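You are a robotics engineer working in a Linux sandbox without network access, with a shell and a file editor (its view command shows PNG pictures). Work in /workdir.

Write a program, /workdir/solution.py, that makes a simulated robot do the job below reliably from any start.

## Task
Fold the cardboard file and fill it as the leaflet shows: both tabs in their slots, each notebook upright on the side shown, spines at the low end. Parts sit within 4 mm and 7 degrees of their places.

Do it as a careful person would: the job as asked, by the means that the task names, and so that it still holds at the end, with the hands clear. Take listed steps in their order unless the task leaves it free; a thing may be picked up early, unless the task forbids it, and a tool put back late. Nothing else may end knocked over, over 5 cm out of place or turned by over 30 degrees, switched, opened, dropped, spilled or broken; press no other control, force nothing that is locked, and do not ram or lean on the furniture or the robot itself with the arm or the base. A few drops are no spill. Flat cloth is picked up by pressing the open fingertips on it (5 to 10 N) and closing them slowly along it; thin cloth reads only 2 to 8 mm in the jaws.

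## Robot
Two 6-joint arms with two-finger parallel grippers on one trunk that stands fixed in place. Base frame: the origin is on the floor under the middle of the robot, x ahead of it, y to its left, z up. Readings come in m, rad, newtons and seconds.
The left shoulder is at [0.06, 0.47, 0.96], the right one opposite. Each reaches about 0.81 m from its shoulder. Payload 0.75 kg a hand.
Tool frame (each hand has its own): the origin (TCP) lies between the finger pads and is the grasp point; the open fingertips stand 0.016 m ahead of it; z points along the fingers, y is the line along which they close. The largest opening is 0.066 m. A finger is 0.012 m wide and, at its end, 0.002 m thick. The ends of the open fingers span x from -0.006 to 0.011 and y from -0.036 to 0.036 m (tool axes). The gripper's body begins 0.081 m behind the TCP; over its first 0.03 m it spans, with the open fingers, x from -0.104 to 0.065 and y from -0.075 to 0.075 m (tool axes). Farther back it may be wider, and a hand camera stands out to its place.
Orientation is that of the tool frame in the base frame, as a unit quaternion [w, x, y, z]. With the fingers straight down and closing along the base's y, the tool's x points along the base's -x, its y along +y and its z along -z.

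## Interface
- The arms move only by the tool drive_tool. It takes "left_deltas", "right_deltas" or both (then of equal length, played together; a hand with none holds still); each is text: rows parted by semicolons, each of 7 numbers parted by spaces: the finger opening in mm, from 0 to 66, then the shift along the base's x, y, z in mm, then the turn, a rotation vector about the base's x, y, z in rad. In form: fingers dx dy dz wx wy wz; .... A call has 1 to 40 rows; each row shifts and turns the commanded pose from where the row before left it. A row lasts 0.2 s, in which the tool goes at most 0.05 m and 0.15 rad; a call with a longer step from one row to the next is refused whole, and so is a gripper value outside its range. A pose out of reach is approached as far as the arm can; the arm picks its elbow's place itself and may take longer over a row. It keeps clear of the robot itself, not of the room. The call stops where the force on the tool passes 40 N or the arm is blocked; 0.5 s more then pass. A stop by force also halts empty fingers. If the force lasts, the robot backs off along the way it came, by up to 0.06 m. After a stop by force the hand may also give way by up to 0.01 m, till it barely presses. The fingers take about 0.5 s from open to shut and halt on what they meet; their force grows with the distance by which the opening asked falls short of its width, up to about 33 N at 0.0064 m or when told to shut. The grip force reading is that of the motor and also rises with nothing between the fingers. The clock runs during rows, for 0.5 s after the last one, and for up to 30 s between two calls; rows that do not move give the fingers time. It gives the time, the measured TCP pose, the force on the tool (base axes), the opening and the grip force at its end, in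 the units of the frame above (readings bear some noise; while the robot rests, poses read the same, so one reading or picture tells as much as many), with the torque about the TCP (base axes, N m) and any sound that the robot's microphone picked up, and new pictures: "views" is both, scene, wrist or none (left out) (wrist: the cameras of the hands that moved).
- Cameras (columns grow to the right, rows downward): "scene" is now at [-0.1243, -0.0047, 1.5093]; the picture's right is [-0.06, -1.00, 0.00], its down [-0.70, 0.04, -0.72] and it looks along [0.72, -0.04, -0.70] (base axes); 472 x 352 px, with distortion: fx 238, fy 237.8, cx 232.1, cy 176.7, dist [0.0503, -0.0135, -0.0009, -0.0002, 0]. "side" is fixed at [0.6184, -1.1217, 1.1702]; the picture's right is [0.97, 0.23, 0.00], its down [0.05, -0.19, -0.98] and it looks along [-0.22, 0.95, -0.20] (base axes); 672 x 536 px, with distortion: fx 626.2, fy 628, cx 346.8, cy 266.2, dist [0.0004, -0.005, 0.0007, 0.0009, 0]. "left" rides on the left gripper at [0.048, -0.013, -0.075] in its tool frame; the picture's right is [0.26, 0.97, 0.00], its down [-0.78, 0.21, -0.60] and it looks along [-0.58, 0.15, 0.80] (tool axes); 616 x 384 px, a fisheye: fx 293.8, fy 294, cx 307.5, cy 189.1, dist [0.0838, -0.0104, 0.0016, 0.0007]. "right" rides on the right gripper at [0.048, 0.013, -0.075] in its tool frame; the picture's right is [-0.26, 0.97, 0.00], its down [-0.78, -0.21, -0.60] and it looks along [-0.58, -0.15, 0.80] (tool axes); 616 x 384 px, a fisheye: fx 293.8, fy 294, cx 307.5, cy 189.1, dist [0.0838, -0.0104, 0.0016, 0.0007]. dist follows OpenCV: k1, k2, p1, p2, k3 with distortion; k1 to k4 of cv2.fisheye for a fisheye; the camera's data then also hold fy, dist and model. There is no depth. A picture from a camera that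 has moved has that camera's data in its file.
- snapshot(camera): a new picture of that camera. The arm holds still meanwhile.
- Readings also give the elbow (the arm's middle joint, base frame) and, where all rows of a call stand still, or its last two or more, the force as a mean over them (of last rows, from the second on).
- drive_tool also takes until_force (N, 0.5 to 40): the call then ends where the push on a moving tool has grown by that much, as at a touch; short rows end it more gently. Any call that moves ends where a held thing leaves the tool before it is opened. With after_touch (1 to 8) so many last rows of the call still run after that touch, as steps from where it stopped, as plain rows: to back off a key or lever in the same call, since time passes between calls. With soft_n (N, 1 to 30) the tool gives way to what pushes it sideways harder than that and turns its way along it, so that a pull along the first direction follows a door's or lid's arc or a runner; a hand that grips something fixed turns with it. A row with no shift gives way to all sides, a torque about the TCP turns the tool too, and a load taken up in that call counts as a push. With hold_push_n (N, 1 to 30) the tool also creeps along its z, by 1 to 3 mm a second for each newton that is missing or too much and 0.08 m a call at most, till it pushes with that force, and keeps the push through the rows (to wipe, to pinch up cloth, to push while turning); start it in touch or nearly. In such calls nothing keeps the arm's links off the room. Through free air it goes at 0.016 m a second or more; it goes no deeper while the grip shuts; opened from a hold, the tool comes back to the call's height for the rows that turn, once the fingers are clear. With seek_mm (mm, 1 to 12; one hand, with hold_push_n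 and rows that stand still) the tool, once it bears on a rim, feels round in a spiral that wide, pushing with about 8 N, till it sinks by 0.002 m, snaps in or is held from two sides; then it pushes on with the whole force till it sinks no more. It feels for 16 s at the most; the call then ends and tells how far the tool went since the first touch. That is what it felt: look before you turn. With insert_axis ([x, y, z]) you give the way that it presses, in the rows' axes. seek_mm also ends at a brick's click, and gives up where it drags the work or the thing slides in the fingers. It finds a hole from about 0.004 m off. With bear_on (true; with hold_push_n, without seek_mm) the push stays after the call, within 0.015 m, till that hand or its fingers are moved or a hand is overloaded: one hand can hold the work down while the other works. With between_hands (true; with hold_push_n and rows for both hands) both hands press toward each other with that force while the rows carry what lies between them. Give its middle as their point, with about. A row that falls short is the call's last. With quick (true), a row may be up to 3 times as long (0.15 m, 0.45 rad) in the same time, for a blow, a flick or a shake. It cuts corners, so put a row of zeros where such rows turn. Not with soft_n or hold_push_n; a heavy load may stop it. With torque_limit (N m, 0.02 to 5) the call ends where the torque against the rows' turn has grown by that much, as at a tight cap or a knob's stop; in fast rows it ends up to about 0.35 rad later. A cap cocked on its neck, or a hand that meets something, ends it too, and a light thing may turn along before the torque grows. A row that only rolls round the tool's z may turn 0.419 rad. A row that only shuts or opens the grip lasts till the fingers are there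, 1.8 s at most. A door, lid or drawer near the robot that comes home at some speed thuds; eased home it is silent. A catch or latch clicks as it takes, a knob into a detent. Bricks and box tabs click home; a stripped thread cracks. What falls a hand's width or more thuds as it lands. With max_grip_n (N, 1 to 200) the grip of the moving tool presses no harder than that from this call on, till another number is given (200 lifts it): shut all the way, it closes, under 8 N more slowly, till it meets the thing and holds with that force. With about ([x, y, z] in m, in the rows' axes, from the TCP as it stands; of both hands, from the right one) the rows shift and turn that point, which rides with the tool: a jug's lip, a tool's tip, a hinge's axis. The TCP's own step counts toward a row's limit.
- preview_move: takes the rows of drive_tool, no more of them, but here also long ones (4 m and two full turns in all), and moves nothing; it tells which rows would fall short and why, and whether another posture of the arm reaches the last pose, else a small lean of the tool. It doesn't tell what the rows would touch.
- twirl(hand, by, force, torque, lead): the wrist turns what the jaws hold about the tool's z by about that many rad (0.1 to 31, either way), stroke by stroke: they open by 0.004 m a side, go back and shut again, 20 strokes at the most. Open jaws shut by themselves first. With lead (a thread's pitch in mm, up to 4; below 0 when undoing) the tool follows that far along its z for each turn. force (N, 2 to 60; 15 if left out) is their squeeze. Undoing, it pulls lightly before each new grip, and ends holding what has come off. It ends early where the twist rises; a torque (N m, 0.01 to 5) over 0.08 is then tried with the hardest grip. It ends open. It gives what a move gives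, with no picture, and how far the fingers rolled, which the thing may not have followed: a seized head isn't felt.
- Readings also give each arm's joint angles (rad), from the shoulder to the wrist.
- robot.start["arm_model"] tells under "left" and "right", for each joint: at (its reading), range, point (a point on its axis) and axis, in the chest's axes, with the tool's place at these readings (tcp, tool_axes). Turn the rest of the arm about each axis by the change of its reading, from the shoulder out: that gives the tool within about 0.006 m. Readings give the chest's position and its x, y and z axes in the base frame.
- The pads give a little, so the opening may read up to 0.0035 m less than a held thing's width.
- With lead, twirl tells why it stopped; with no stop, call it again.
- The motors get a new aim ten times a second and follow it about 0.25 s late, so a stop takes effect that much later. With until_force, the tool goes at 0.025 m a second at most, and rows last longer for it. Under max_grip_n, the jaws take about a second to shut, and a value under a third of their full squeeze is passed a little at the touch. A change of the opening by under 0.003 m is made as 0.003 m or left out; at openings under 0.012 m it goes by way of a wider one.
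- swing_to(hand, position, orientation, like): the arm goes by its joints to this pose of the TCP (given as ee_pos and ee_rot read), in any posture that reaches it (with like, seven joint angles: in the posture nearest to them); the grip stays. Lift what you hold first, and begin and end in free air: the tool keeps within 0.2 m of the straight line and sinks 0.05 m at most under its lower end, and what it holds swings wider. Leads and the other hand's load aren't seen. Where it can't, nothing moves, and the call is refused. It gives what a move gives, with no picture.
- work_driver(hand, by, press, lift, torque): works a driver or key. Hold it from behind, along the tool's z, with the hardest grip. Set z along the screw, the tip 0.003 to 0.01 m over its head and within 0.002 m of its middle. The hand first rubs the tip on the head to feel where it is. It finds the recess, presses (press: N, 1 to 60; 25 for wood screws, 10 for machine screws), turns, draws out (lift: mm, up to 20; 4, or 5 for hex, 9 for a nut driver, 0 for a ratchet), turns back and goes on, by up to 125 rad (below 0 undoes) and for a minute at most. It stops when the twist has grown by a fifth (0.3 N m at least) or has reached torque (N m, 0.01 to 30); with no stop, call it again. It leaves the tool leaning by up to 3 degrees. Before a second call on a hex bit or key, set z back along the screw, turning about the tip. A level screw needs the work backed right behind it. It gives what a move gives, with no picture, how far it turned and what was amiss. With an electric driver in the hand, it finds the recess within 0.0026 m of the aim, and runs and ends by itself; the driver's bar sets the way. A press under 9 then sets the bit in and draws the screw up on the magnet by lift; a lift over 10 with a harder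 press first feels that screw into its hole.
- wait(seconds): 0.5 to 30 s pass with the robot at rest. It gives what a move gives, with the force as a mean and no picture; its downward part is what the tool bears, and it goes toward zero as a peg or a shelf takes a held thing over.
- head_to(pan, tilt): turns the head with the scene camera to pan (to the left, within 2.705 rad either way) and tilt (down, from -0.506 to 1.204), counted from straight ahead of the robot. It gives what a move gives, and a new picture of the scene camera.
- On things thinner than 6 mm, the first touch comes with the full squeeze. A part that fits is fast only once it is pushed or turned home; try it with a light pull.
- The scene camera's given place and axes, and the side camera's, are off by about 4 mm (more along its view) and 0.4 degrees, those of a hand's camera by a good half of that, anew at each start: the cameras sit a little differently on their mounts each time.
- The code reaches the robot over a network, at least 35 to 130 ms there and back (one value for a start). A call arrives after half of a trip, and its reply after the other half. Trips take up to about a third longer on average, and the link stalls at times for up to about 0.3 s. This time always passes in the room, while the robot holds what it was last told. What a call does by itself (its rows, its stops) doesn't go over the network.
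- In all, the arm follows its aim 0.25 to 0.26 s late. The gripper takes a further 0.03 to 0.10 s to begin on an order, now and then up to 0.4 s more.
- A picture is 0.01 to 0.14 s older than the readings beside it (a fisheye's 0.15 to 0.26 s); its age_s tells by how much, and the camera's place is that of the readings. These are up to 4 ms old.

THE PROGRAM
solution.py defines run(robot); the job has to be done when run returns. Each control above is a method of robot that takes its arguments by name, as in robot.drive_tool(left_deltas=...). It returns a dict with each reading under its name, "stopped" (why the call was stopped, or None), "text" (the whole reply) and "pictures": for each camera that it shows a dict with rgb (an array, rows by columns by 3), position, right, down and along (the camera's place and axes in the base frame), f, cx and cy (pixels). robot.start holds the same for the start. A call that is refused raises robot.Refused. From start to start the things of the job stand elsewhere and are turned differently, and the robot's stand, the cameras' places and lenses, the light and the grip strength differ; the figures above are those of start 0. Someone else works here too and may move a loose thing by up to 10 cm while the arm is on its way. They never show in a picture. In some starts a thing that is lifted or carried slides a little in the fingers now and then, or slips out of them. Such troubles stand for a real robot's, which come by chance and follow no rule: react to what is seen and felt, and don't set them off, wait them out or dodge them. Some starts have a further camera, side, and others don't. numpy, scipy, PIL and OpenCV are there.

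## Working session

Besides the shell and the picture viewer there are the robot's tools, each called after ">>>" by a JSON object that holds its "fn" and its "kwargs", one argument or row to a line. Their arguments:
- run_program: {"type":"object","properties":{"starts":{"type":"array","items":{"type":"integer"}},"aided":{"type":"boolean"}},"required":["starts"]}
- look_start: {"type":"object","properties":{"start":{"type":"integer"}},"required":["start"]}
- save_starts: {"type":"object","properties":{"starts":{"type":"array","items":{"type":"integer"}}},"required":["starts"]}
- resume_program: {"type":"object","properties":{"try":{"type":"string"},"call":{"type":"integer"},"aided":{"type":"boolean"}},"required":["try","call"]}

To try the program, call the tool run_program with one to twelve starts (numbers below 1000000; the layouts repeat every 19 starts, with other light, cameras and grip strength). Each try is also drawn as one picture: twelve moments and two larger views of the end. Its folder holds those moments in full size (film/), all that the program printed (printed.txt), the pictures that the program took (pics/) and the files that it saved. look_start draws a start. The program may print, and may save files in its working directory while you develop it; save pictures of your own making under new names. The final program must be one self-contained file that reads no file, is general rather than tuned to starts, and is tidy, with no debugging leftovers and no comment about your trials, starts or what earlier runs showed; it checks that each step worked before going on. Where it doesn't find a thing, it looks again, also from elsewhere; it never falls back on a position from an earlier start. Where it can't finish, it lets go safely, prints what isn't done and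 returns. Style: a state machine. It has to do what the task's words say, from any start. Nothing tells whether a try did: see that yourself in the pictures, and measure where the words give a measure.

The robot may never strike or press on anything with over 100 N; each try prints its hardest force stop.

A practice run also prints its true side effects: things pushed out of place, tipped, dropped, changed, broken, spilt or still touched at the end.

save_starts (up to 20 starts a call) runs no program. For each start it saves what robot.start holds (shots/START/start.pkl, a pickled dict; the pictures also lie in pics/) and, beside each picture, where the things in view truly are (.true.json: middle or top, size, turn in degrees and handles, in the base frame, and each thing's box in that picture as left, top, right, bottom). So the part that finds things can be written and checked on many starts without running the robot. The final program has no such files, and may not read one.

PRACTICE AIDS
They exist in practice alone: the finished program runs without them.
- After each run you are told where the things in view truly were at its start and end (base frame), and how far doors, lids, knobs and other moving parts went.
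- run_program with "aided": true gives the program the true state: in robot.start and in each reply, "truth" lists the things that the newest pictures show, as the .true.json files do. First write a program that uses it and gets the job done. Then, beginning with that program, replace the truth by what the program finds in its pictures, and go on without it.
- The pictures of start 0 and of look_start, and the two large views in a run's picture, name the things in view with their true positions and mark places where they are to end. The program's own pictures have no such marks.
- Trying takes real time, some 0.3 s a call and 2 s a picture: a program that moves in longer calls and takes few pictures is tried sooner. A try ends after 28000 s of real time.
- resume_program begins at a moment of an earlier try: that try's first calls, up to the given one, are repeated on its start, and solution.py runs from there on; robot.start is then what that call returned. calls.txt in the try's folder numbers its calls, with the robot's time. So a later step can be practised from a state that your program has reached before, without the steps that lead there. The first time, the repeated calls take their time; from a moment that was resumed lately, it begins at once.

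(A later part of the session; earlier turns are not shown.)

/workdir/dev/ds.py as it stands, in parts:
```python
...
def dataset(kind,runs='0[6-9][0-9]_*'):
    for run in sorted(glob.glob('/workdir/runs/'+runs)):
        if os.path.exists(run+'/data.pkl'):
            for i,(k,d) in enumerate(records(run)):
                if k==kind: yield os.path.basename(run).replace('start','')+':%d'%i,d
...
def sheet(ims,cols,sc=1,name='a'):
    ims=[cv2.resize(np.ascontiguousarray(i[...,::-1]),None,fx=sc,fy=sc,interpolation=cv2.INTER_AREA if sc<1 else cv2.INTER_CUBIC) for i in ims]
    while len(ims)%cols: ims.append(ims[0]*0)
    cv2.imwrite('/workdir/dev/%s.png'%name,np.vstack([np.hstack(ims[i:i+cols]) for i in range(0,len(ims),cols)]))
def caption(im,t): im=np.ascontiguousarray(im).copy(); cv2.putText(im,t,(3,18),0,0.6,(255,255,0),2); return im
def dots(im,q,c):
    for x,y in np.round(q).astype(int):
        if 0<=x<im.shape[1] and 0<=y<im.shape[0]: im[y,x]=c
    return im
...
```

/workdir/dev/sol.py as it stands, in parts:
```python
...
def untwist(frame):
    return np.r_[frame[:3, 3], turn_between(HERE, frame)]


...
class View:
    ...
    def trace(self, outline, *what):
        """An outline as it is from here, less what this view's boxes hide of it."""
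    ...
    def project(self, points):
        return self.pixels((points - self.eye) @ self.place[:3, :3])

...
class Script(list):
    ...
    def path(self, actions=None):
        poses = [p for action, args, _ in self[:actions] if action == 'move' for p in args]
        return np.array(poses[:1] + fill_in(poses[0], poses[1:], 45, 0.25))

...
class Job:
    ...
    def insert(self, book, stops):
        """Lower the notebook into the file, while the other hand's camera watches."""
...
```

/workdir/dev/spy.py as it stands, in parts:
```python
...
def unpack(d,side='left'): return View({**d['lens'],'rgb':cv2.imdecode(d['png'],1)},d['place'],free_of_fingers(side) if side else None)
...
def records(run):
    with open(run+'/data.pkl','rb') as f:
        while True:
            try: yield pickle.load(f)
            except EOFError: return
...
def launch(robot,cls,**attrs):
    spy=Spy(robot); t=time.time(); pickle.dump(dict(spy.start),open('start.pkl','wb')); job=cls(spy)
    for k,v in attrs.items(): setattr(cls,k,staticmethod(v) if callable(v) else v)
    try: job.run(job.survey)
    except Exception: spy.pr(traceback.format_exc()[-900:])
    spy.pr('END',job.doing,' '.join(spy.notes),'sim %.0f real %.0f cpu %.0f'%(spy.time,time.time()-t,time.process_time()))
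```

```bash
cd /workdir; sed -i 's/\bbefore(book)/filed_before(book)/g' src/65_books.py src/70_plan.py; python3 dev/build.py; timeout 570 python3 dev/tf.py '08[12]_*' 2 | cut -c1-200
```

```text
48 bad 5 wide 0 time 1.9
['sid-1', 'ear-1-1', 'ear-11', 'sid1', 'ear1-1', 'ear11', 'out1', 'top1', 'inn1', 'out-1', 'top-1', 'inn-1']
med [-0.2  0.1 -0.1 -0.2 -0.9  0.3 -0.3 -0.2  0.2  0.1  0.1  0.  -0.2  0.4  0. ]
p90 [2.6 0.9 0.3 1.2 2.1 4.2 1.  2.9 4.3 1.  1.9 0.  1.7 3.3 0. ]
q [ 87.7  88.9  92.4  97.4 100. ]
082_118:3 begin q 1.00/0.67 w0 x:420/415(0.2) y:305/301(0.3)
082_124:6 begin q 1.00/0.24 w0 x:526/516(0.4) y:275/280(0.5)
082_124:10 orange q 1.00/0.21 w0 x:527/516(0.3) y:275/280(0.3)
082_132:5 slide l 340,160,-50 q 1.00/0.92 w0 x:342/337(0.3)
082_132:9 orange q 1.00/0.84 w0 x:342/337(0.4)
```

```bash
cd /workdir; cp -r src dev/src_088; cat > solution.py <<'EOF'
import sys; sys.path.insert(0,'/workdir/dev')
from spy import *
def run(robot): launch(robot,Logged,MOST_TROUBLES=8)
EOF
```

```text
(no output)
```

>>> {"fn": "run_program", "kwargs": {
  "starts": [228,230,241,232],
  "aided": true
}}

```text
start 228: the program ran to its end; ended at 366 s after 171 calls; force stops 1, the hardest at 44 N; side effects: none; picture: runs/088_start228/film.png
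truly, at the start (base frame, m): cardboard file middle [0.372, 0.171, 0.741], turned -71.0 degrees; orange notebook middle [0.638, -0.188, 0.842], turned 75.0 degrees; green notebook middle [0.708, -0.207, 0.855], turned 75.0 degrees; cardboard file first side middle [0.298, 0.133, 0.741], turned to -0.0 degrees (shut 90.0, open 0.0); cardboard file first side tall ear middle [0.322, 0.04, 0.741], turned to 0.0 degrees (shut 90.0, open 0.0); cardboard file tall outer wall middle [0.423, 0.022, 0.741], turned to 0.0 degrees (shut 90.0, open 0.0); cardboard file second side middle [0.452, 0.187, 0.741], turned to -0.0 degrees (shut 90.0, open 0.0); cardboard file first side low ear middle [0.281, 0.253, 0.741], turned to 0.0 degrees (shut 90.0, open 0.0); cardboard file second side tall ear middle [0.492, 0.099, 0.741], turned to 0.0 degrees (shut 90.0, open 0.0); cardboard file tall wall top middle [0.444, -0.039, 0.741], turned to -0.0 degrees (shut 90.0, open 0.0); cardboard file low outer wall middle [0.33, 0.291, 0.741], turned to 0.0 degrees (shut 90.0, open 0.0); cardboard file second side low ear middle [0.392, 0.291, 0.741], turned to 0.0 degrees (shut 90.0, open 0.0); cardboard file low wall top middle [0.32, 0.321, 0.741], turned to -0.0 degrees (shut 90.0, open 0.0); cardboard file tall inner wall middle [0.465, -0.098, 0.741], turned to -0.0 degrees (shut 90.0, open 0.0); cardboard file low inner wall middle [0.309, 0.351, 0.741], turned to -0.0 degrees (shut 90.0, open 0.0); file leaflet middle [0.635, 0.355, 0.873], turned -46.0 degrees
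truly, at the end (base frame, m): cardboard file middle [0.343, 0.232, 0.742], turned -73.0 degrees; orange notebook middle [0.638, -0.188, 0.842], turned 75.0 degrees; green notebook middle [0.708, -0.207, 0.855], turned 75.0 degrees; file leaflet middle [0.635, 0.355, 0.873], turned -46.0 degrees; cardboard file second side low ear middle [0.368, 0.352, 0.742], turned to 0.0 degrees (shut 90.0, open 0.0); cardboard file low inner wall middle [0.288, 0.415, 0.742], turned to -0.0 degrees (shut 90.0, open 0.0); blue cloth middle [0.459, 0.672, 0.761], its own corners [[0.413, 0.766, 0.741], [0.438, 0.656, 0.741], [0.512, 0.544, 0.741], [0.497, 0.773, 0.744]], 24% lying open; cardboard file low wall top middle [0.297, 0.385, 0.742], turned to -0.0 degrees (shut 90.0, open 0.0); cardboard file low outer wall middle [0.307, 0.354, 0.742], turned to 0.0 degrees (shut 90.0, open 0.0); cardboard file second side middle [0.424, 0.244, 0.742], turned to -0.0 degrees (shut 90.0, open 0.0); cardboard file first side low ear middle [0.256, 0.318, 0.742], turned to 0.1 degrees (shut 90.0, open 0.0)
truly, parts that move: cardboard file first side turns from 90 (shut) to 0 (open) degrees: -0 at the start, -0 to -0 on the way, -0 at the end; cardboard file first side tall ear turns from 90 (shut) to 0 (open) degrees: 0 at the start, 0 to 0 on the way, 0 at the end; cardboard file tall outer wall turns from 90 (shut) to 0 (open) degrees: 0 at the start, 0 to 0 on the way, -0 at the end; cardboard file second side turns from 90 (shut) to 0 (open) degrees: -0 at the start, -0 to -0 on the way, -0 at the end; cardboard file first side low ear turns from 90 (shut) to 0 (open) degrees: 0 at the start, 0 to 0.1 on the way, 0.1 at the end; cardboard file second side tall ear turns from 90 (shut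) to 0 (open) degrees: 0 at the start, 0 to 0 on the way, 0 at the end; cardboard file tall wall top turns from 90 (shut) to 0 (open) degrees: -0 at the start, -0 to -0 on the way, 0 at the end; cardboard file low outer wall turns from 90 (shut) to 0 (open) degrees: 0 at the start, 0 to 0 on the way, 0 at the end
Not done: lift the first low ear; lift the first side; lift the second low ear; lift the second side; raise the first side; fold the first side; raise the second side; fold the second side; fold the first tall ear; fold the second tall ear; fold the first low ear; fold the second low ear; raise the tall wall; raise the low wall; curl the low wall; latch the low wall; curl the tall wall; latch the tall wall; stand the first side; stand the second side; put the orange notebook in its place; put the green notebook in its place.

start 230: the program ran to its end; ended at 1946 s after 1006 calls; force stops 5, the hardest at 51 N; side effects: none; picture: runs/088_start230/film.png
truly, at the start (base frame, m): cardboard file middle [0.435, 0.309, 0.741], turned -102.0 degrees; orange notebook middle [0.467, -0.107, 0.842], turned 20.0 degrees; green notebook middle [0.492, -0.174, 0.855], turned 20.0 degrees; blue plug middle [0.482, -0.579, 0.746], turned 0.0 degrees; cardboard file first side tall ear middle [0.325, 0.223, 0.741], turned to 0.0 degrees (shut 90.0, open 0.0); cardboard file tall outer wall middle [0.402, 0.155, 0.741], turned to 0.0 degrees (shut 90.0, open 0.0); green plug middle [0.58, -0.577, 0.746], turned 0.0 degrees; cardboard file first side middle [0.353, 0.315, 0.741], turned to -0.0 degrees (shut 90.0, open 0.0); cardboard file tall wall top middle [0.389, 0.092, 0.741], turned to -0.0 degrees (shut 90.0, open 0.0); cardboard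 file second side tall ear middle [0.501, 0.185, 0.741], turned to 0.0 degrees (shut 90.0, open 0.0); cardboard file second side middle [0.513, 0.281, 0.741], turned to -0.0 degrees (shut 90.0, open 0.0); green plug middle [0.632, -0.585, 0.746], turned 0.0 degrees; cardboard file tall inner wall middle [0.376, 0.031, 0.741], turned to -0.0 degrees (shut 90.0, open 0.0); cardboard file first side low ear middle [0.4, 0.426, 0.741], turned to 0.0 degrees (shut 90.0, open 0.0); cardboard file low outer wall middle [0.461, 0.433, 0.741], turned to 0.0 degrees (shut 90.0, open 0.0); cardboard file second side low ear middle [0.515, 0.402, 0.741], turned to 0.0 degrees (shut 90.0, open 0.0)
truly, at the end (base frame, m): cardboard file middle [0.329, -0.008, 0.741], turned 90.0 degrees; orange notebook middle [0.235, -0.01, 0.832], turned 91.0 degrees; green notebook middle [0.492, -0.174, 0.855], turned 20.0 degrees; blue plug middle [0.482, -0.579, 0.746], turned 0.0 degrees; green plug middle [0.58, -0.577, 0.746], turned 0.0 degrees; green plug middle [0.632, -0.585, 0.746], turned 0.0 degrees
truly, parts that move: cardboard file first side tall ear turns from 90 (shut) to 0 (open) degrees: 0 at the start, -0.6 to 118.2 on the way, 89.1 at the end; cardboard file tall outer wall turns from 90 (shut) to 0 (open) degrees: 0 at the start, -1.6 to 91 on the way, 89.8 at the end; cardboard file first side turns from 90 (shut) to 0 (open) degrees: -0 at the start, -0 to 121.9 on the way, 90.6 at the end; cardboard file tall wall top turns from 90 (shut) to 0 (open) degrees: -0 at the start, -0.6 to 156.9 on the way, 89.5 at the end; cardboard file second side tall ear turns from 90 (shut) to 0 (open) degrees: 0 at the start, 0 to 118.2 on the way, 89 at the end; cardboard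 file second side turns from 90 (shut) to 0 (open) degrees: -0 at the start, -0 to 123 on the way, 90.6 at the end; cardboard file tall inner wall turns from 90 (shut) to 0 (open) degrees: -0 at the start, -0.5 to 100 on the way, 90.1 at the end; cardboard file first side low ear turns from 90 (shut) to 0 (open) degrees: 0 at the start, 0 to 121.2 on the way, 89 at the end
Trouble: what the hand came for does not look as it did
Trouble: the orange notebook is not where it should be
Trouble: what the hand came for does not look as it did
Trouble: the orange notebook is not where it should be
Trouble: the orange notebook is not where it should be
Trouble: the orange notebook is not where it should be
Not done: put the orange notebook in its place; put the green notebook in its place.

start 241: the program ran to its end; ended at 1806 s after 910 calls; force stops 0; side effects: none; picture: runs/088_start241/film.png
truly, at the start (base frame, m): cardboard file middle [0.403, 0.194, 0.741], turned -73.0 degrees; orange notebook middle [0.687, -0.124, 0.842], turned 24.0 degrees; green notebook middle [0.716, -0.19, 0.855], turned 24.0 degrees; cardboard file first side middle [0.328, 0.159, 0.741], turned to -0.0 degrees (shut 90.0, open 0.0); cardboard file first side tall ear middle [0.348, 0.065, 0.741], turned to 0.0 degrees (shut 90.0, open 0.0); cardboard file first side low ear middle [0.316, 0.279, 0.741], turned to 0.0 degrees (shut 90.0, open 0.0); cardboard file low outer wall middle [0.366, 0.315, 0.741], turned to 0.0 degrees (shut 90.0, open 0.0); cardboard file second side middle [0.484, 0.206, 0.741], turned to -0.0 degrees (shut 90.0, open 0.0); cardboard file tall outer wall middle [0.449, 0.043, 0.741], turned to 0.0 degrees (shut 90.0, open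 0.0); cardboard file second side low ear middle [0.428, 0.313, 0.741], turned to 0.0 degrees (shut 90.0, open 0.0); cardboard file low wall top middle [0.357, 0.346, 0.741], turned to -0.0 degrees (shut 90.0, open 0.0); cardboard file second side tall ear middle [0.52, 0.117, 0.741], turned to 0.0 degrees (shut 90.0, open 0.0); cardboard file low inner wall middle [0.348, 0.376, 0.741], turned to -0.0 degrees (shut 90.0, open 0.0); cardboard file tall wall top middle [0.467, -0.019, 0.741], turned to -0.0 degrees (shut 90.0, open 0.0)
truly, at the end (base frame, m): cardboard file middle [0.379, 0.0, 0.741], turned -1.0 degrees; orange notebook middle [0.377, -0.014, 0.835], turned -1.0 degrees; green notebook middle [0.381, 0.014, 0.848], turned -1.0 degrees; file leaflet middle [0.689, 0.343, 0.873], turned -49.0 degrees; blue cloth middle [0.459, 0.672, 0.761], its own corners [[0.413, 0.766, 0.741], [0.438, 0.656, 0.741], [0.512, 0.544, 0.741], [0.497, 0.773, 0.744]], 24% lying open
truly, parts that move: cardboard file first side turns from 90 (shut) to 0 (open) degrees: -0 at the start, -0 to 123 on the way, 90.6 at the end; cardboard file first side tall ear turns from 90 (shut) to 0 (open) degrees: 0 at the start, 0 to 118.2 on the way, 89.1 at the end; cardboard file first side low ear turns from 90 (shut) to 0 (open) degrees: 0 at the start, 0 to 121.2 on the way, 89 at the end; cardboard file low outer wall turns from 90 (shut) to 0 (open) degrees: 0 at the start, -2.7 to 96.5 on the way, 89.5 at the end; cardboard file second side turns from 90 (shut) to 0 (open) degrees: -0 at the start, -0.1 to 122.5 on the way, 90.6 at the end; cardboard file tall outer wall turns from 90 (shut) to 0 (open) degrees: 0 at the start, -1.1 to 90.7 on the way, 89.8 at the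 end; cardboard file second side low ear turns from 90 (shut) to 0 (open) degrees: 0 at the start, 0 to 111.9 on the way, 89 at the end; cardboard file low wall top turns from 90 (shut) to 0 (open) degrees: -0 at the start, -0.2 to 119.1 on the way, 86 at the end
Trouble: what the hand came for does not look as it did
Trouble: the file is not where it should be
Trouble: the file is not where it should be
Trouble: no room to latch the tall wall
Trouble: the orange notebook is not where it should be
Trouble: the orange notebook is not where it should be
Trouble: the file is not where it was
The file is folded and filled.

start 232: the program ran to its end; ended at 1736 s after 962 calls; force stops 0; side effects: none; picture: runs/088_start232/film.png
truly, at the start (base frame, m): cardboard file middle [0.415, 0.301, 0.741], turned -108.0 degrees; orange notebook middle [0.38, -0.111, 0.842], turned -25.0 degrees; green notebook middle [0.349, -0.176, 0.855], turned -25.0 degrees; notebook rack middle [0.364, -0.143, 0.775], turned -115.0 degrees; cardboard file tall inner wall middle [0.325, 0.031, 0.741], turned to -0.0 degrees (shut 90.0, open 0.0); cardboard file first side middle [0.334, 0.316, 0.741], turned to -0.0 degrees (shut 90.0, open 0.0); cardboard file first side low ear middle [0.394, 0.421, 0.741], turned to 0.0 degrees (shut 90.0, open 0.0); cardboard file low outer wall middle [0.455, 0.421, 0.741], turned to 0.0 degrees (shut 90.0, open 0.0); cardboard file second side low ear middle [0.505, 0.384, 0.741], turned to 0.0 degrees (shut 90.0, open 0.0); cardboard file second side middle [0.489, 0.264, 0.741], turned to -0.0 degrees (shut 90.0, open 0.0); cardboard file low wall top middle [0.466, 0.452, 0.741], turned to -0.0 degrees (shut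 90.0, open 0.0); cardboard file tall wall top middle [0.345, 0.091, 0.741], turned to -0.0 degrees (shut 90.0, open 0.0); cardboard file first side tall ear middle [0.296, 0.227, 0.741], turned to 0.0 degrees (shut 90.0, open 0.0); cardboard file low inner wall middle [0.476, 0.482, 0.741], turned to -0.0 degrees (shut 90.0, open 0.0); cardboard file second side tall ear middle [0.466, 0.17, 0.741], turned to 0.0 degrees (shut 90.0, open 0.0); cardboard file tall outer wall middle [0.365, 0.151, 0.741], turned to 0.0 degrees (shut 90.0, open 0.0)
truly, at the end (base frame, m): cardboard file middle [0.276, 0.021, 0.741], turned 71.0 degrees; orange notebook middle [0.292, 0.016, 0.835], turned 71.0 degrees; green notebook middle [0.265, 0.022, 0.848], turned 71.0 degrees; blue plug middle [0.482, -0.579, 0.746], turned 0.0 degrees; green plug middle [0.58, -0.577, 0.746], turned 0.0 degrees; green plug middle [0.632, -0.585, 0.746], turned 0.0 degrees
truly, parts that move: cardboard file tall inner wall turns from 90 (shut) to 0 (open) degrees: -0 at the start, -0.4 to 106.6 on the way, 85.1 at the end; cardboard file first side turns from 90 (shut) to 0 (open) degrees: -0 at the start, -0 to 121.8 on the way, 89.7 at the end; cardboard file first side low ear turns from 90 (shut) to 0 (open) degrees: 0 at the start, 0 to 120.1 on the way, 89 at the end; cardboard file low outer wall turns from 90 (shut) to 0 (open) degrees: 0 at the start, -3 to 96.8 on the way, 89.5 at the end; cardboard file second side low ear turns from 90 (shut) to 0 (open) degrees: 0 at the start, 0 to 117.9 on the way, 89 at the end; cardboard file second side turns from 90 (shut) to 0 (open) degrees: -0 at the start, -0.1 to 123.3 on the way, 90.5 at the end; cardboard file low wall top turns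 from 90 (shut) to 0 (open) degrees: -0 at the start, -0.1 to 116.3 on the way, 81.6 at the end; cardboard file tall wall top turns from 90 (shut) to 0 (open) degrees: -0 at the start, -0.4 to 156.9 on the way, 94.5 at the end
Trouble: what the hand came for does not look as it did
Trouble: what the hand came for does not look as it did
Trouble: the file is not where it was
The file is folded and filled.
```

```bash
cd /workdir; for s in 228 230; do echo == $s; cut -c1-230 runs/088_start$s/out.txt; done; cat runs/088_start228/printed.txt | sort | uniq -c | cut -c1-150
```

```text
== 228
  48 begin                        @376,177,-71 F 0/0/0 S 0/0/0 L 0/0/0 T 0/0/0? 
  68 lift first low ear:0(0.48)   @371,190,-72 F 0/0/0 S 0/0/0 L 0/0/0 T 0/0/0 v3 
  88 lift first low ear:0(0.46)   @370,192,-72 F 0/0/0 S 0/0/0 L 0/0/0 T 0/0/0 v3 STOP the force on the tool passed its limit at 44 N
 108 lift first low ear:0(0.46)   @365,204,-72 F 0/0/0 S 0/0/0 L 0/0/0 T 0/0/0 !fsle+10 v3 
 128 lift first low ear:0(0.43)   @359,216,-73 F 0/0/0 S 0/0/0 L 0/0/0 T 0/0/0 v3 
 148 lift first low ear:0(0.41)   @353,227,-73 F 0/0/0 S 0/0/0 L 0/0/0 T 0/0/0 v3 
 168 lift first low ear:0(0.39)   @348,239,-74 F 0/0/0 S 0/0/0 L 0/0/0 T 0/0/0 v3 
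END (look)  sim 366 real 513 cpu 123
== 230
  48 begin                        @444,319,-102 F 0/0/0 S 0/0/0 L 0/0/0 T 0/0/0? 
  66 lift first low ear:0(0.61)   @442,314,-101 F 0/29/0 S 0/0/0 L 0/0/0 T 0/0/0? 
  91 lift first side:0(0.36)      @439,306,-102 F 22/29/0 S 1/1/0 L 0/0/0 T 0/0/0 
 112 lift second low ear:0(0.57)  @435,299,-103 F 22/29/0 S 0/71/0 L 0/0/0 T 0/0/0 v3 
 135 lift second side:0(0.31)     @439,300,-104 F 22/29/0 S 21/54/0 L 0/0/0 T 0/0/0 
 160 raise first side:6(0.31)     @438,297,-103 F 48/29/0 S 20/54/0 L 0/0/0? T 0/0/0 
 185 fold first side:0(0.42)      @439,297,-104 F 64/17/0 S 20/54/0 L 0/1/0 T 0/0/0 
 204 slide l 320,380,-90          @319,377,-89 F 64/17/0 S 20/54/0 L 0/0/1 T 0/0/0 
 228 raise second side:0(0.41)    @319,376,-90 F 62/17/0 S 50/54/0 L 0/1/1 T 0/0/0? 
 253 fold second side:0(0.48)     @313,380,-91 F 61/17/0 S 52/54/0 L 0/1/1 T 0/0/0? v3 slip STOP the force on the tool passed its limit at 51 N
 278 fold second side:1(0.43)     @296,408,-106 F 61/20/0 S 47/54/0 L 1/1/1 T 0/0/0? v3 slip
 303 fold second side:3(0.44)     @269,413,-96 F 66/20/1 S 54/54/0 L 0/1/1 T 0/0/0 v3 STOP the force on the tool passed its limit at 43 N STOP the force on the tool passed its limit at 48 N
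 331 fold second side:2(0.21)     @268,408,-95 F 66/20/1 S 55/49/0 L 1/1/1 T 0/0/0 v4 STOP the force on the tool passed its limit at 47 N
 353 slide l 320,400,-100         @321,402,-100 F 64/20/1 S 55/49/0 L 1/1/0 T 0/0/0 v3 
 380 fold second side:4(0.45)     @317,408,-100 F 62/20/1 S 55/44/0 L 0/1/0 T 0/0/0 v3 STOP the force on the tool passed its limit at 46 N
 404 fold second side:5(0.48)     @318,409,-100 F 61/20/1 S 65/29/0 L 0/1/0 T 0/0/0? 
 422 fold first tall ear:2(0.27)  @329,410,-101 F 56/20/63 S 65/29/0 L 0/1/0 T 0/0/0 SHORT left hand out of reach, approached as far as the arm can: row 7 (row 7: the arm would meet the robot
 440 fold second tall ear:0(0.55) @335,412,-104 F 56/20/63 S 64/29/63 L 1/1/0 T 0/0/0 
 459 fold first low ear:1(0.37)   @332,412,-106 F 56/64/63 S 64/29/63 L 0/1/0 T 0/0/0 
 481 fold second low ear:0(0.42)  @327,412,-106 F 56/64/63 S 60/54/63 L 0/1/0 T 0/0/0 v4 
 499 raise tall wall:9(0.39)      @329,413,-106 F 54/64/63 S 58/53/63 L 0/1/0 T 35/1/1 
 518 slide l 440,100,-130         @443,99,-130 F 54/64/63 S 58/53/63 L 1/0/0 T 32/1/1 
 535 raise low wall:4(0.39)       @446,100,-129 F 55/64/63 S 58/58/62 L 46/1/1 T 36/1/1 e3 !ss-5,fste+10,ssle-12,sste-11 
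 566 curl low wall:4(0.36)        @448,101,-129 F 53/64/63 S 52/60/62 L 52/75/2 T 36/1/1 !lwt-10,liw+14 
 610 latch low wall:1(0.30)       @450,95,-129 F 51/86/63 S 52/86/62 L 86/84/95 T 35/1/1 slip click slip
 644 curl tall wall:15(0.34)      @452,93,-129 F 51/86/63 S 52/86/63 L 86/84/95 T 45/84/2 
 660 slide l 400,140,110          @407,139,110 F 51/86/63 S 52/86/63 L 86/84/95 T 44/84/2 
 715 latch tall wall:0(0.35)      @409,138,110 F 51/86/85 S 51/86/85 L 86/83/96 T 84/90/90 slip click
 735 stand first side:2(0.44)     @407,137,110 F 91/89/89 S 51/89/89 L 90/83/96 T 90/90/90 
 757 stand second side:0(0.34)    @407,136,109 F 91/89/89 S 91/89/89 L 90/83/96 T 90/90/90 !fs+4,ss-7 v3 
 777 stand second side:1(0.39)    @408,137,109 F 91/89/89 S 91/89/89 L 90/83/96 T 90/90/90 
 793 slide l 340,0,90             @338,2,90 F 91/89/89 S 91/89/89 L 90/83/96 T 90/90/90 
   orange r2 true tilt 0.0 err -1.0,1.1,-0.8 yaw 0.4 seen 0.0,-0.0  
 811 orange:(15, 3),(0, 160),0(0.39) @338,2,90 F 91/89/89 S 91/89/89 L 90/83/96 T 90/90/90 MOVED? RECOVER(what the hand came for does not look as it did)
   orange r2 true tilt 0.0 err 0.1,0.4,-1.1 yaw 0.4 seen 0.0,0.0  
   orange held4 true @-1.9,6.1,161.5 yaw 0.9 tilt 1.0 FAILED 
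 869 orange:(15, 3),(0, 160),0(0.39) @338,2,90 F 91/89/89 S 91/89/89 L 90/83/96 T 90/90/90 RECOVER(the orange notebook is not where it should be)
   orange r2 true tilt 0.0 err 1.2,0.1,-0.2 yaw 0.3 seen -0.0,-0.0  
 886 orange:(30, 2),(0, 160),0(0.60) @338,2,90 F 91/89/89 S 91/89/89 L 90/83/96 T 90/90/90 MOVED? RECOVER(what the hand came for does not look as it did)
   orange r3 true tilt 0.0 err 1.6,0.5,-0.3 yaw 0.3 seen 0.1,0.0  
   orange held4 true @0.1,5.1,158.5 yaw 0.9 tilt 0.0 FAILED REFUSED swing_to it found no way there; nothing moved
 955 orange:(75, -16),(0, 160),0(0.43) @338,2,90 F 91/89/89 S 91/89/89 L 90/83/96 T 90/90/90 v4 RECOVER(the orange notebook is not where it should be)
   orange r4 true tilt 0.0 FAILED 
 979 (look)                       @338,2,90 F 91/89/89 S 91/89/89 L 90/83/96 T 90/90/90 v4 RECOVER(the orange notebook is not where it should be)
   orange r4 true tilt 0.0 FAILED 
1003 (look)                       @338,2,90 F 91/89/89 S 91/89/89 L 90/83/96 T 90/90/90 v4 RECOVER(the orange notebook is not where it should be)
END (look)  sim 1946 real 2685 cpu 565
      1 Not done: lift the first low ear; lift the first side; lift the second low ear; lift the second side; raise the first side; fold the first sid
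```

```bash
cd /workdir; for s in 241 232; do echo == $s; cut -c1-200 runs/088_start$s/out.txt; done
```

```text
== 241
  48 begin                        @403,194,-73 F 0/0/0 S 0/0/0 L 0/0/0 T 0/0/0? 
  66 lift first low ear:0(0.50)   @404,191,-73 F 0/30/0 S 0/0/0 L 0/0/0 T 0/0/0 
  90 lift first side:5(0.38)      @406,183,-74 F 20/30/0 S 1/0/0 L 0/0/0 T 0/0/0 
 108 lift second low ear:0(0.53)  @407,180,-74 F 20/30/0 S 0/29/0 L 0/0/0 T 0/0/0 
 133 lift second side:1(0.42)     @414,172,-75 F 20/30/0 S 23/29/0 L 0/0/0 T 0/0/0 
 152 slide l 420,160,-30          @422,158,-30 F 20/30/0 S 23/29/0 L 1/0/0 T 0/0/0 
 175 raise first side:4(0.37)     @425,159,-30 F 51/30/0 S 23/29/0 L 0/0/0 T 0/0/0 
 199 fold first side:4(0.35)      @427,157,-29 F 64/15/0 S 23/29/0 L 1/1/0 T 0/0/0? 
 223 raise second side:4(0.33)    @429,153,-30 F 62/15/0 S 52/29/0 L 0/1/0 T 0/0/0? 
 247 fold second side:0(0.35)     @434,149,-31 F 61/15/0 S 64/17/0 L 1/1/0 T 0/0/0 
 266 slide l 340,280,-90          @344,276,-89 F 61/15/0 S 64/17/0 L 1/0/0 T 0/0/0? 
 286 fold first tall ear:0(0.48)  @341,277,-88 F 61/15/63 S 64/17/0 L 0/0/0 T 0/0/0 v3 
 304 fold second tall ear:2(0.38) @330,273,-86 F 61/16/63 S 58/17/60 L 1/0/0? T 0/0/0 
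 323 slide l 380,260,-100         @383,258,-100 F 61/16/63 S 58/17/60 L 1/0/0 T 0/0?/0? !sste+11 
 341 fold first low ear:1(0.37)   @379,258,-101 F 61/64/63 S 58/17/60 L 1/0/0 T 0/0/0 
 361 fold second low ear:2(0.21)  @369,264,-105 F 61/64/63 S 58/59/60 L 0/0/0 T 0/0/0 v3 
 380 raise tall wall:16(0.33)     @365,261,-106 F 61/64/63 S 54/59/60 L 1/0/0 T 35/1/1 
 397 raise low wall:4(0.28)       @367,263,-106 F 60/64/63 S 54/59/60 L 47/1/1 T 38/1/1? !sste+17 
 413 slide l 320,100,-90          @319,103,-90 F 60/64/63 S 54/59/60 L 47/1/1 T 37/1/1 
 444 curl low wall:0(0.44)        @321,107,-89 F 58/64/63 S 54/61/60 L 52/63/24 T 37/1/1 !sste+14 
 490 latch low wall:0(0.46)       @324,107,-90 F 57/87/62 S 54/87/60 L 87/86/94 T 35/1/1 v3 click
 523 curl tall wall:11(0.51)      @323,109,-90 F 57/87/63 S 54/87/60 L 87/86/93 T 46/85/2 
 580 latch tall wall:4(0.37)      @324,110,-90 F 54/87/86 S 53/87/86 L 87/86/93 T 86/94/86 slip click
 596 slide l 360,100,-50          @376,105,-55 F 54/87/86 S 53/87/86 L 87/86/93 T 86/94/86 SHORT left hand out of reach, approached as far as the arm can: row 6 (row 6: the arm would meet the robot
 620 stand first side:0(0.47)     @377,105,-55 F 91/89/89 S 53/89/89 L 90/86/93 T 90/94/86 v4 
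 640 stand second side:1(0.47)    @378,103,-55 F 91/89/89 S 91/89/89 L 90/86/93 T 90/94/86 
 653 slide l 380,0,0              @378,103,-55 F 91/89/89 S 91/89/89 L 90/86/93 T 90/94/86 LOST MOVED? RECOVER(what the hand came for does not look as it did)
 665 (look)                       @378,103,-55 F 91/89/89 S 91/89/89 L 90/86/93 T 90/94/86 LOST RECOVER(the file is not where it should be)
 677 (look)                       @378,103,-55 F 91/89/89 S 91/89/89 L 90/86/93 T 90/94/86 e173 yaw-33 !tow-24,twt-11,tiw-9 v4 RECOVER(the file is not where it should be)
 687 latch the tall wall          @378,103,-55 F 91/89/89 S 91/89/89 L 90/86/93 T 90/94/86 v4 RECOVER(no room to latch the tall wall)
 704 slide l 380,0,0              @378,0,-1 F 91/89/89 S 91/89/89 L 90/86/93 T 90/94/86 
   orange r4 true tilt 0.0 FAILED 
 723 (look)                       @378,0,-1 F 91/89/89 S 91/89/89 L 90/86/93 T 90/94/86 RECOVER(the orange notebook is not where it should be)
   orange r4 true tilt 0.0 FAILED 
 742 (look)                       @378,0,-1 F 91/89/89 S 91/89/89 L 90/86/93 T 90/94/86 RECOVER(the orange notebook is not where it should be)
   orange r3 true tilt 0.0 err -0.4,0.1,-0.2 yaw -0.1 seen 0.0,-0.0  
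   orange held2 true @-0.4,6.1,160.5 yaw -0.3 tilt 0.0 err 0.6,-0.6,-0.6 yaw 0.1 seen -0.4,0.2  
   orange held2 true @-2.3,5.1,146.5 yaw 0.7 tilt 1.0 err 0.9,-0.2,-0.7 yaw -0.1 seen -0.5,0.5  (file err -0.9,-1.0,0.1)
   orange l2 true @-2.8,1.6,-0.5 yaw 0.6 tilt 0.0 err 1.0,0.2,0.3 yaw -0.6 seen -0.0,0.0  (file err -1.4,-0.7,0.0)
   orange l2 true @-1.2,0.0,-0.5 yaw 0.6 tilt 0.0 err 0.8,-0.4,0.2 yaw 0.3 seen -0.0,0.0  (file err -0.2,-1.6,-0.6)
 825 orange:(75, -16),(0, 160),3(0.31) @380,0,-1 F 91/89/89 S 91/89/89 L 90/86/93 T 90/94/86 (file err -0.3,-1.3,-0.1)
   orange l2 true @-1.2,0.0,-0.5 yaw 0.6 tilt 0.0 err 0.4,-0.3,0.1 yaw 0.3 seen -0.0,0.0  
   green r2 true tilt 0.0 err -0.0,0.4,-0.8 yaw 0.1 seen 0.1,-0.0  (file err -0.3,-1.8,-0.2)
   green held2 true @-3.3,11.5,208.0 yaw -0.4 tilt 1.0 err 0.1,-0.0,-0.6 yaw 0.3 seen -0.8,0.3  
   green held2 true @0.1,-2.4,147.0 yaw -0.4 tilt 1.0 err 0.9,-0.1,-0.3 yaw -0.3 seen -0.5,0.6  (file err -1.4,-0.4,-0.4)
   green l2 true @2.0,-0.4,0.0 yaw 0.6 tilt 0.0 err 0.0,-0.4,-0.7 yaw -0.0 seen -0.1,0.1  (file err -0.8,-0.3,0.3)
 896 green:(82, -5),(0, 212),2(0.31) @380,0,-1 F 91/89/89 S 91/89/89 L 90/86/93 T 90/94/86 RECOVER(the file is not where it was)
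   orange l3 true @-1.2,0.0,-0.5 yaw 0.6 tilt 0.0 err 0.3,-0.2,-0.3 yaw 0.3 seen 0.0,0.0  
   green l2 true @2.0,-0.4,0.0 yaw 0.6 tilt 0.0 err -0.1,-0.2,-0.8 yaw 0.6 seen -0.0,-0.0  (file err 0.3,0.1,0.3)
END (look) (file err -0.1,-1.0,-0.5) sim 1806 real 2549 cpu 564
== 232
  53 begin                        @424,301,-109 F 0/0/0 S 0/0/0 L 0/0/0 T 0/0/0 v4 
  75 lift first low ear:0(0.56)   @421,292,-107 F 0/29/0 S 0/0/0 L 0/0/0 T 0/0/0 !fsle-9 v4 
  99 lift first side:1(0.49)      @417,286,-106 F 21/29/0 S 1/0/0 L 0/0/0 T 0/0/0 
 117 lift second low ear:0(0.64)  @412,278,-106 F 21/29/0 S 0/27/0 L 0/0/0 T 0/0/0 
 140 lift second side:4(0.27)     @410,285,-106 F 21/29/0 S 20/27/0 L 0/0/0 T 0/0/0? 
 159 slide l 420,440,-70          @421,438,-69 F 21/29/0 S 20/27/0 L 0/0/0 T 0/0/0? 
 183 raise first side:3(0.35)     @417,439,-69 F 48/29/0 S 21/27/0 L 0/0/0 T 0/0/0 
 208 fold first side:3(0.29)      @420,441,-69 F 64/17/0 S 20/27/0 L 0/1/0 T 0/0/0 !fste-10 
 232 raise second side:4(0.30)    @419,442,-70 F 60/17/0 S 50/27/0 L 0/1/0 T 0/0/0? 
 256 fold second side:0(0.47)     @420,442,-70 F 60/17/0 S 65/15/0 L 0/1/0 T 0/0/0 
 274 fold first tall ear:0(0.43)  @418,443,-68 F 60/17/63 S 64/15/0 L 0/1/0 T 0/0/0 
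 292 fold second tall ear:2(0.30) @410,434,-67 F 60/17/63 S 58/15/59 L 1/1/0 T 0/0/0 
 309 fold first low ear:1(0.34)   @407,432,-68 F 60/64/63 S 58/15/59 L 1/1/0 T 0/0/0 
 328 fold second low ear:0(0.42)  @405,431,-68 F 60/64/63 S 58/63/59 L 0/1/0 T 0/0/0 
 348 slide l 400,180,-120         @403,180,-120 F 60/64/63 S 58/63/59 L 1/0/0? T 0/0/0 
 367 raise tall wall:10(0.30)     @399,177,-121 F 60/64/63 S 54/63/59 L 1/0/0 T 35/1/1 
 386 raise low wall:4(0.38)       @402,179,-120 F 60/64/63 S 54/62/59 L 48/1/1 T 37/1/1 
 417 curl low wall:0(0.23)        @400,180,-117 F 59/64/61 S 54/63/59 L 53/62/25 T 37/1/1 !lwt+15,liw-13 
 461 latch low wall:0(0.21)       @402,176,-117 F 58/87/61 S 53/87/59 L 88/81/98 T 35/1/1 slip slip slip slip click
 476 slide l 440,120,110          @441,122,110 F 58/87/61 S 53/87/59 L 88/82/97 T 37/1/1 
 507 curl tall wall:1(0.37)       @444,122,110 F 58/87/63 S 53/87/59 L 88/82/97 T 46/85/2 
 564 latch tall wall:0(0.33)      @444,122,110 F 53/87/86 S 53/87/86 L 87/82/98 T 86/95/85 slip slip slip click
 583 stand first side:2(0.43)     @443,120,110 F 91/89/89 S 53/89/89 L 90/82/98 T 90/95/85 !ss+4 
 605 stand second side:0(0.54)    @444,120,110 F 91/89/89 S 91/89/89 L 90/82/98 T 90/95/85 v3 
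 620 slide l 280,20,70            @281,21,70 F 91/89/89 S 91/89/89 L 90/82/98 T 90/95/85 
   orange r2 true tilt 0.0 err -0.5,-0.1,-0.1 yaw 0.3 seen 0.0,0.0  
 638 orange:(15, 3),(0, 160),0(0.40) @281,21,70 F 91/89/89 S 91/89/89 L 90/82/98 T 90/95/85 MOVED? RECOVER(what the hand came for does not look as it did)
   orange r2 true tilt 0.0 err 0.5,0.0,-0.4 yaw 0.0 seen 0.0,0.0  
   orange held2 true @0.5,6.3,162.5 yaw 0.8 tilt 0.0 err 0.8,1.2,0.1 yaw -0.2 seen -0.1,0.3  
   orange held2 true @-2.0,4.3,147.5 yaw 0.8 tilt 0.0 err 1.1,0.7,-1.1 yaw -0.1 seen 0.0,0.5  (file err -0.4,-2.1,0.4)
   orange l2 true @0.5,-1.9,-0.5 yaw -0.2 tilt 0.0 err 0.8,1.5,0.0 yaw -0.4 seen -0.0,0.1  (file err -0.2,-1.8,0.0)
   orange l2 true @0.7,-3.3,-0.5 yaw 0.1 tilt 0.0 err 0.9,0.6,-0.1 yaw -0.7 seen -0.0,0.1  (file err -0.8,-1.1,0.3)
   orange l2 true @0.4,-2.0,-0.5 yaw 0.1 tilt 0.0 err 0.6,-0.4,-0.4 yaw -0.3 seen -0.0,0.0  (file err -0.6,-1.7,0.2)
 734 orange:(30, 2),(0, 160),0(0.25) @284,21,71 F 90/89/89 S 91/89/89 L 90/82/98 T 90/94/85 v3 (file err 0.0,-3.0,0.2)
   orange l2 true @0.4,-2.0,-0.5 yaw 0.1 tilt 0.0 err 0.5,0.7,0.2 yaw 0.2 seen -0.0,0.1  
   green r3 true tilt 0.0 err -0.7,-0.2,-0.7 yaw -0.1 seen -0.1,0.0  (file err 0.6,-0.2,0.4)
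 760 green:(30, 5),(0, 212),0(0.60) @284,21,71 F 90/89/89 S 91/89/89 L 90/82/98 T 90/94/85 MOVED? RECOVER(what the hand came for does not look as it did)
   orange l2 true @0.4,-2.0,-0.5 yaw 0.1 tilt 0.0 err 0.1,0.2,-0.1 yaw 0.2 seen 0.0,0.0  
   green r2 true tilt 0.0 err 0.2,0.5,-1.3 yaw 0.1 seen 0.0,-0.0  (file err -0.6,-1.6,-0.6)
   green held2 true @-187.0,12.5,151.0 yaw 0.1 tilt 0.0 err 0.4,0.5,-0.3 yaw -0.3 seen 0.0,0.5  
   green held2 true @-0.8,-5.6,146.0 yaw -1.9 tilt 0.0 err 1.6,0.6,0.4 yaw -0.2 seen 0.1,0.2  (file err -0.8,-3.9,-2.3)
 833 green:(30, 5),(185, 156),0(0.70) @284,21,71 F 90/89/89 S 91/89/89 L 90/82/98 T 90/94/85 RECOVER(the file is not where it was)
   orange l2 true @0.4,-2.1,-0.5 yaw 0.1 tilt 0.0 err 0.1,0.1,-0.2 yaw -0.3 seen 0.0,0.1  
   green r2 true tilt 0.0 err -0.6,-0.6,-0.7 yaw 0.4 seen 0.1,0.0  (file err -1.0,-2.1,0.2)
   green held2 true @1.5,12.1,213.0 yaw 0.1 tilt 0.0 err 1.9,2.4,-0.1 yaw 0.2 seen -0.1,-0.1  
   green held2 true @-3.3,-4.4,146.0 yaw 0.1 tilt 1.0 err 1.2,-0.5,-1.1 yaw -0.4 seen 0.4,0.3  (file err -1.2,-1.3,0.6)
   green l2 true @0.1,-2.1,0.0 yaw 1.1 tilt 0.0 err 0.2,0.5,-0.7 yaw -0.4 seen -0.0,0.1  (file err -0.3,-3.2,0.4)
   green l2 true @3.9,-4.0,0.0 yaw 0.1 tilt 0.0 err 0.7,0.4,-0.6 yaw -0.5 seen -0.0,0.1  (file err 3.7,-1.8,0.0)
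   green l2 true @2.1,-4.6,0.0 yaw 0.1 tilt 0.0 err 0.1,0.7,-0.7 yaw -0.5 seen -0.0,0.1  (file err -0.9,-1.9,-0.1)
   green l2 true @-2.7,-3.2,0.0 yaw 0.1 tilt 0.0 err 0.9,0.3,-0.8 yaw -0.1 seen -0.0,0.1  (file err -0.8,-2.2,0.2)
 949 green:(45, 5),(0, 212),0(0.28) @284,21,71 F 90/89/89 S 90/89/89 L 90/82/98 T 90/94/85 (file err -0.9,-1.9,0.3)
   orange l2 true @0.5,-2.1,-0.5 yaw 0.1 tilt 0.0 err -0.1,0.1,-0.2 yaw 0.5 seen -0.0,0.0  
   green l2 true @-2.7,-3.2,0.0 yaw 0.1 tilt 0.0 err 1.3,-0.0,-0.3 yaw -0.0 seen 0.0,0.0  (file err -0.5,0.4,0.6)
END (look) (file err -1.0,-0.6,-0.1) sim 1736 real 2399 cpu 439
```

```bash
cd /workdir; grep -n "def hook_ear" -A22 src/60_moves.py; sed -n 60,108p src/57_cal.py; cat dev/ds.py; sed -n 49,60p runs/088_start228/calls.txt | cut -c1-330
```

```text
98:def hook_ear(state, s, press=20, grip=12):
99-    """One fingertip holds the side down while the other lifts the low ear by its edge."""
100-    crease = np.array([-EAR_X, 58 * s, 0])
101-    anchor, ear = crease + (30, 0, CARD), EAR_TIP - EAR_X
102-
103-    def jaws(angle, gap=0):
104-        edge = crease + (ear + gap) * np.array([-cs(angle)[0], 0, cs(angle)[1]])
105-        closing = unit(edge - anchor)
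106-        return hand((anchor + edge) / 2, closing * closing[2] - Z, closing)
107-
108-    script = Script(state, ('ear', s, LOW)).go(up(jaws(0), 70), opening=64).go(up(jaws(0, 6), 12)).go(jaws(0, 6), step=4)
109-    script.do('press', press).do('grip', 0, grip).go(*sweep(jaws, 0, 65)[1:], angle=0.05)
110-    return script.do('pause', 1).do('loosen').go(up(jaws(65), 70))
111-
112-
113-def scoop(state, name, edge, heading, slope, depth, nip, spare):
114-    """Slide one finger under a panel's edge and shut on it while raising it to the hand's slope."""
115-    rest = state[SLOT[name]]
116-    slope = max(slope, rest)
117-    tip = at_angle(state, name, face_hold(edge, heading))(slope)
118-    along, normal = tip[:3, 2], tip[:3, 1]
119-    inward = unit(np.cross(panel_frame(name, state)[:3, :3] @ PANELS[name].axis, Z))
120-    inward *= np.sign(inward @ along)
    back_here = inverse(place_with(errors))
    return 100 * np.array([untwist(back_here @ place_with(errors + step)) for step in np.diag(Reach.SPREAD / 100)]).T


def fit_errors(sights):
    """The arm's errors from sights (place as a function of them, place seen, weights), and each sight's misfit."""
    usual = np.zeros(len(Reach.SPREAD))
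    for _ in range(4):
        errors = usual * Reach.SPREAD
        slopes = np.vstack([weights @ error_slopes(place_with, errors) for place_with, _, weights in sights])
        misses = np.array([weights @ untwist(inverse(place_with(errors)) @ seen) for place_with, seen, weights in sights])
        usual += np.linalg.solve(slopes.T @ slopes + np.eye(len(usual)), slopes.T @ misses.ravel() - usual)
    return usual * Reach.SPREAD, np.linalg.norm(misses, axis=1)


def calibrate(arm, room, state, chance, count, distances):
    """Find an arm's errors by looking at the flat blank from many sides, and at its own fingers."""
    def slopes(joints):
        view = arm.lens.but(place=arm.camera(joints))
        edge = blank(view.eye)
        shown = view.shows(view.project(edge.points))
        per_error = error_slopes(partial(arm.camera, joints), arm.reach.errors)
        return view.slopes(edge, view.place)[shown] @ per_error * max(0, shown.mean() - 0.35)

    def sight(view, joints):
        view = view.but(place=arm.camera(joints))
        moved = on_table(match_outline([view], blank, state[:3], 48, 9)[0]) @ inverse(middle)
        return partial(arm.camera, joints), place_camera(view, blank, moved, freedom(30, 5))

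    arm.reach, blank, middle = Reach(arm.side), partial(contour, state), on_table(state[:3])
    candidates = viewpoints(arm, room, carry(middle, shape_of(state)), distances, chance, 150)
    shots = []
    for joints in most_telling(candidates, slopes, count, arm.goal, effort=0):
        arm.travel(joints)
        shots.append((arm.look().balance(state[:2]), arm.joints))
    own = arm.lens.seeing(-np.mean([view.light for view, _ in shots], 0)).but(usable=np.ones_like(arm.lens.usable))
    shifts = pose(origin=grid(*[np.arange(-8, 9)] * 3))
    moved = shifts[own.evidence(finger_outline(own.eye), shifts, 1).sum(1).argmax()]
    fingers = lambda errors: arm.mount @ twist(errors[12:]), place_camera(own, finger_outline, moved, freedom(6, 0.1))
    for _ in range(2):
        sights = [(place_with, *seen) for place_with, seen in (fingers, *[sight(*shot) for shot in shots]) if seen]
        while sights:
            errors, misfits = fit_errors(sights)
            if misfits.max() < 5:
                arm.reach = Reach(arm.side, errors)
                break
            del sights[misfits.argmax()]
    if len(sights) < max(5, count - 2):
        raise Trouble(f'the views of the {arm.side} hand do not agree')
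import sys; sys.path.insert(0,'/workdir/dev')
from spy import *
def dataset(kind,runs='0[6-9][0-9]_*'):
    for run in sorted(glob.glob('/workdir/runs/'+runs)):
        if os.path.exists(run+'/data.pkl'):
            for i,(k,d) in enumerate(records(run)):
                if k==kind: yield os.path.basename(run).replace('start','')+':%d'%i,d
def item(tag):
    r,i=tag.split(':'); return list(records('/workdir/runs/'+r.replace('_','_start')))[int(i)][1]
def sheet(ims,cols,sc=1,name='a'):
    ims=[cv2.resize(np.ascontiguousarray(i[...,::-1]),None,fx=sc,fy=sc,interpolation=cv2.INTER_AREA if sc<1 else cv2.INTER_CUBIC) for i in ims]
    while len(ims)%cols: ims.append(ims[0]*0)
    cv2.imwrite('/workdir/dev/%s.png'%name,np.vstack([np.hstack(ims[i:i+cols]) for i in range(0,len(ims),cols)]))
def caption(im,t): im=np.ascontiguousarray(im).copy(); cv2.putText(im,t,(3,18),0,0.6,(255,255,0),2); return im
def dots(im,q,c):
    for x,y in np.round(q).astype(int):
        if 0<=x<im.shape[1] and 0<=y<im.shape[0]: im[y,x]=c
    return im
def grey(a,lo,hi): return np.repeat((np.clip((a-lo)/(hi-lo),0,1)*255).astype(np.uint8)[...,None],3,2)
if __name__=='__main__':
    for kind in ('scene','file','hover','books'):
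        c=Counter(t.split(':')[0].split('_')[1] for t,d in dataset(kind)); print(kind,sum(c.values()),dict(c))
    F=list(dataset('file')); rng=np.random.default_rng(1); ims=[]; seen=set()
    for i in rng.permutation(len(F)):
        t,d=F[i]; s=t.split(':')[0].split('_')[1]
        if s not in seen and d['true'][3]>40: seen.add(s); ims.append(caption(unpack(d['views'][0],d['side']).rgb,t+' '+d['doing']))
    sheet(ims[:12],3,0.75)
49 119.4 s swing_to
50 120.2 s drive_tool
51 121.0 s drive_tool
52 121.8 s drive_tool
53 122.9 s drive_tool
54 124.1 s drive_tool
55 125.5 s drive_tool
56 131.1 s drive_tool
57 134.0 s drive_tool
58 135.6 s wait
59 136.9 s drive_tool
60 138.3 s drive_tool
```

```bash
cd /workdir; ls runs/088_start228/ runs/088_start228/pics | head -50 | tr '\n' ' '; cat > dev/x.py <<'EOF'
from ds import *
ims=[]
for t,d in dataset('hover','088_start228'):
    v=unpack(d['view'],d['side']); im=v.rgb.copy(); e=v.trace(contour,d['state']); dots(im,v.project(e.points),(255,0,0)); ims.append(caption(im,t))
    print(t,d['state'][:3],d['true'][:3])
sheet(ims[:2],2)
for k,d in records('/workdir/runs/088_start228'):
    if k=='W': print(untwist(d['W']))
EOF
python3 dev/x.py
```

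```text
runs/088_start228/: calls.txt data.pkl film film.png out.txt pics printed.txt solution.py start.pkl  runs/088_start228/pics: 000_left.json 000_left.png 000_right.json 000_right.png 000_scene.json 000_scene.png 000_side.json 000_side.png 006_scene.json 006_scene.png 007_scene.json 007_scene.png 008_scene.json 008_scene.png 011_left.json 011_left.png 013_left.json 013_left.png 015_left.json 015_left.png 018_left.json 018_left.png 021_left.json 021_left.png 023_left.json 023_left.png 026_left.json 026_left.png 029_left.json 029_left.png 031_left.json 031_left.png 035_scene.json 035_scene.png 037_right.json 037_right.png 040_right.json 040_right.png 088_228:5 [376.3 178.2 -71.1] [376.5 177.4 -71.1]
088_228:7 [370.9 189.4 -71.7] [370.7 189.6 -71.6]
088_228:9 [370.2 192.2 -71.8] [369.9 192.  -71.7]
088_228:11 [364.7 204.3 -72.4] [364.7 204.2 -72.3]
088_228:13 [359.2 215.2 -72.9] [359.1 215.6 -72.9]
088_228:15 [353.3 227.4 -73.4] [353.4 227.5 -73.3]
[ 4.1  7.8  0.   0.   0.  -0. ]
```

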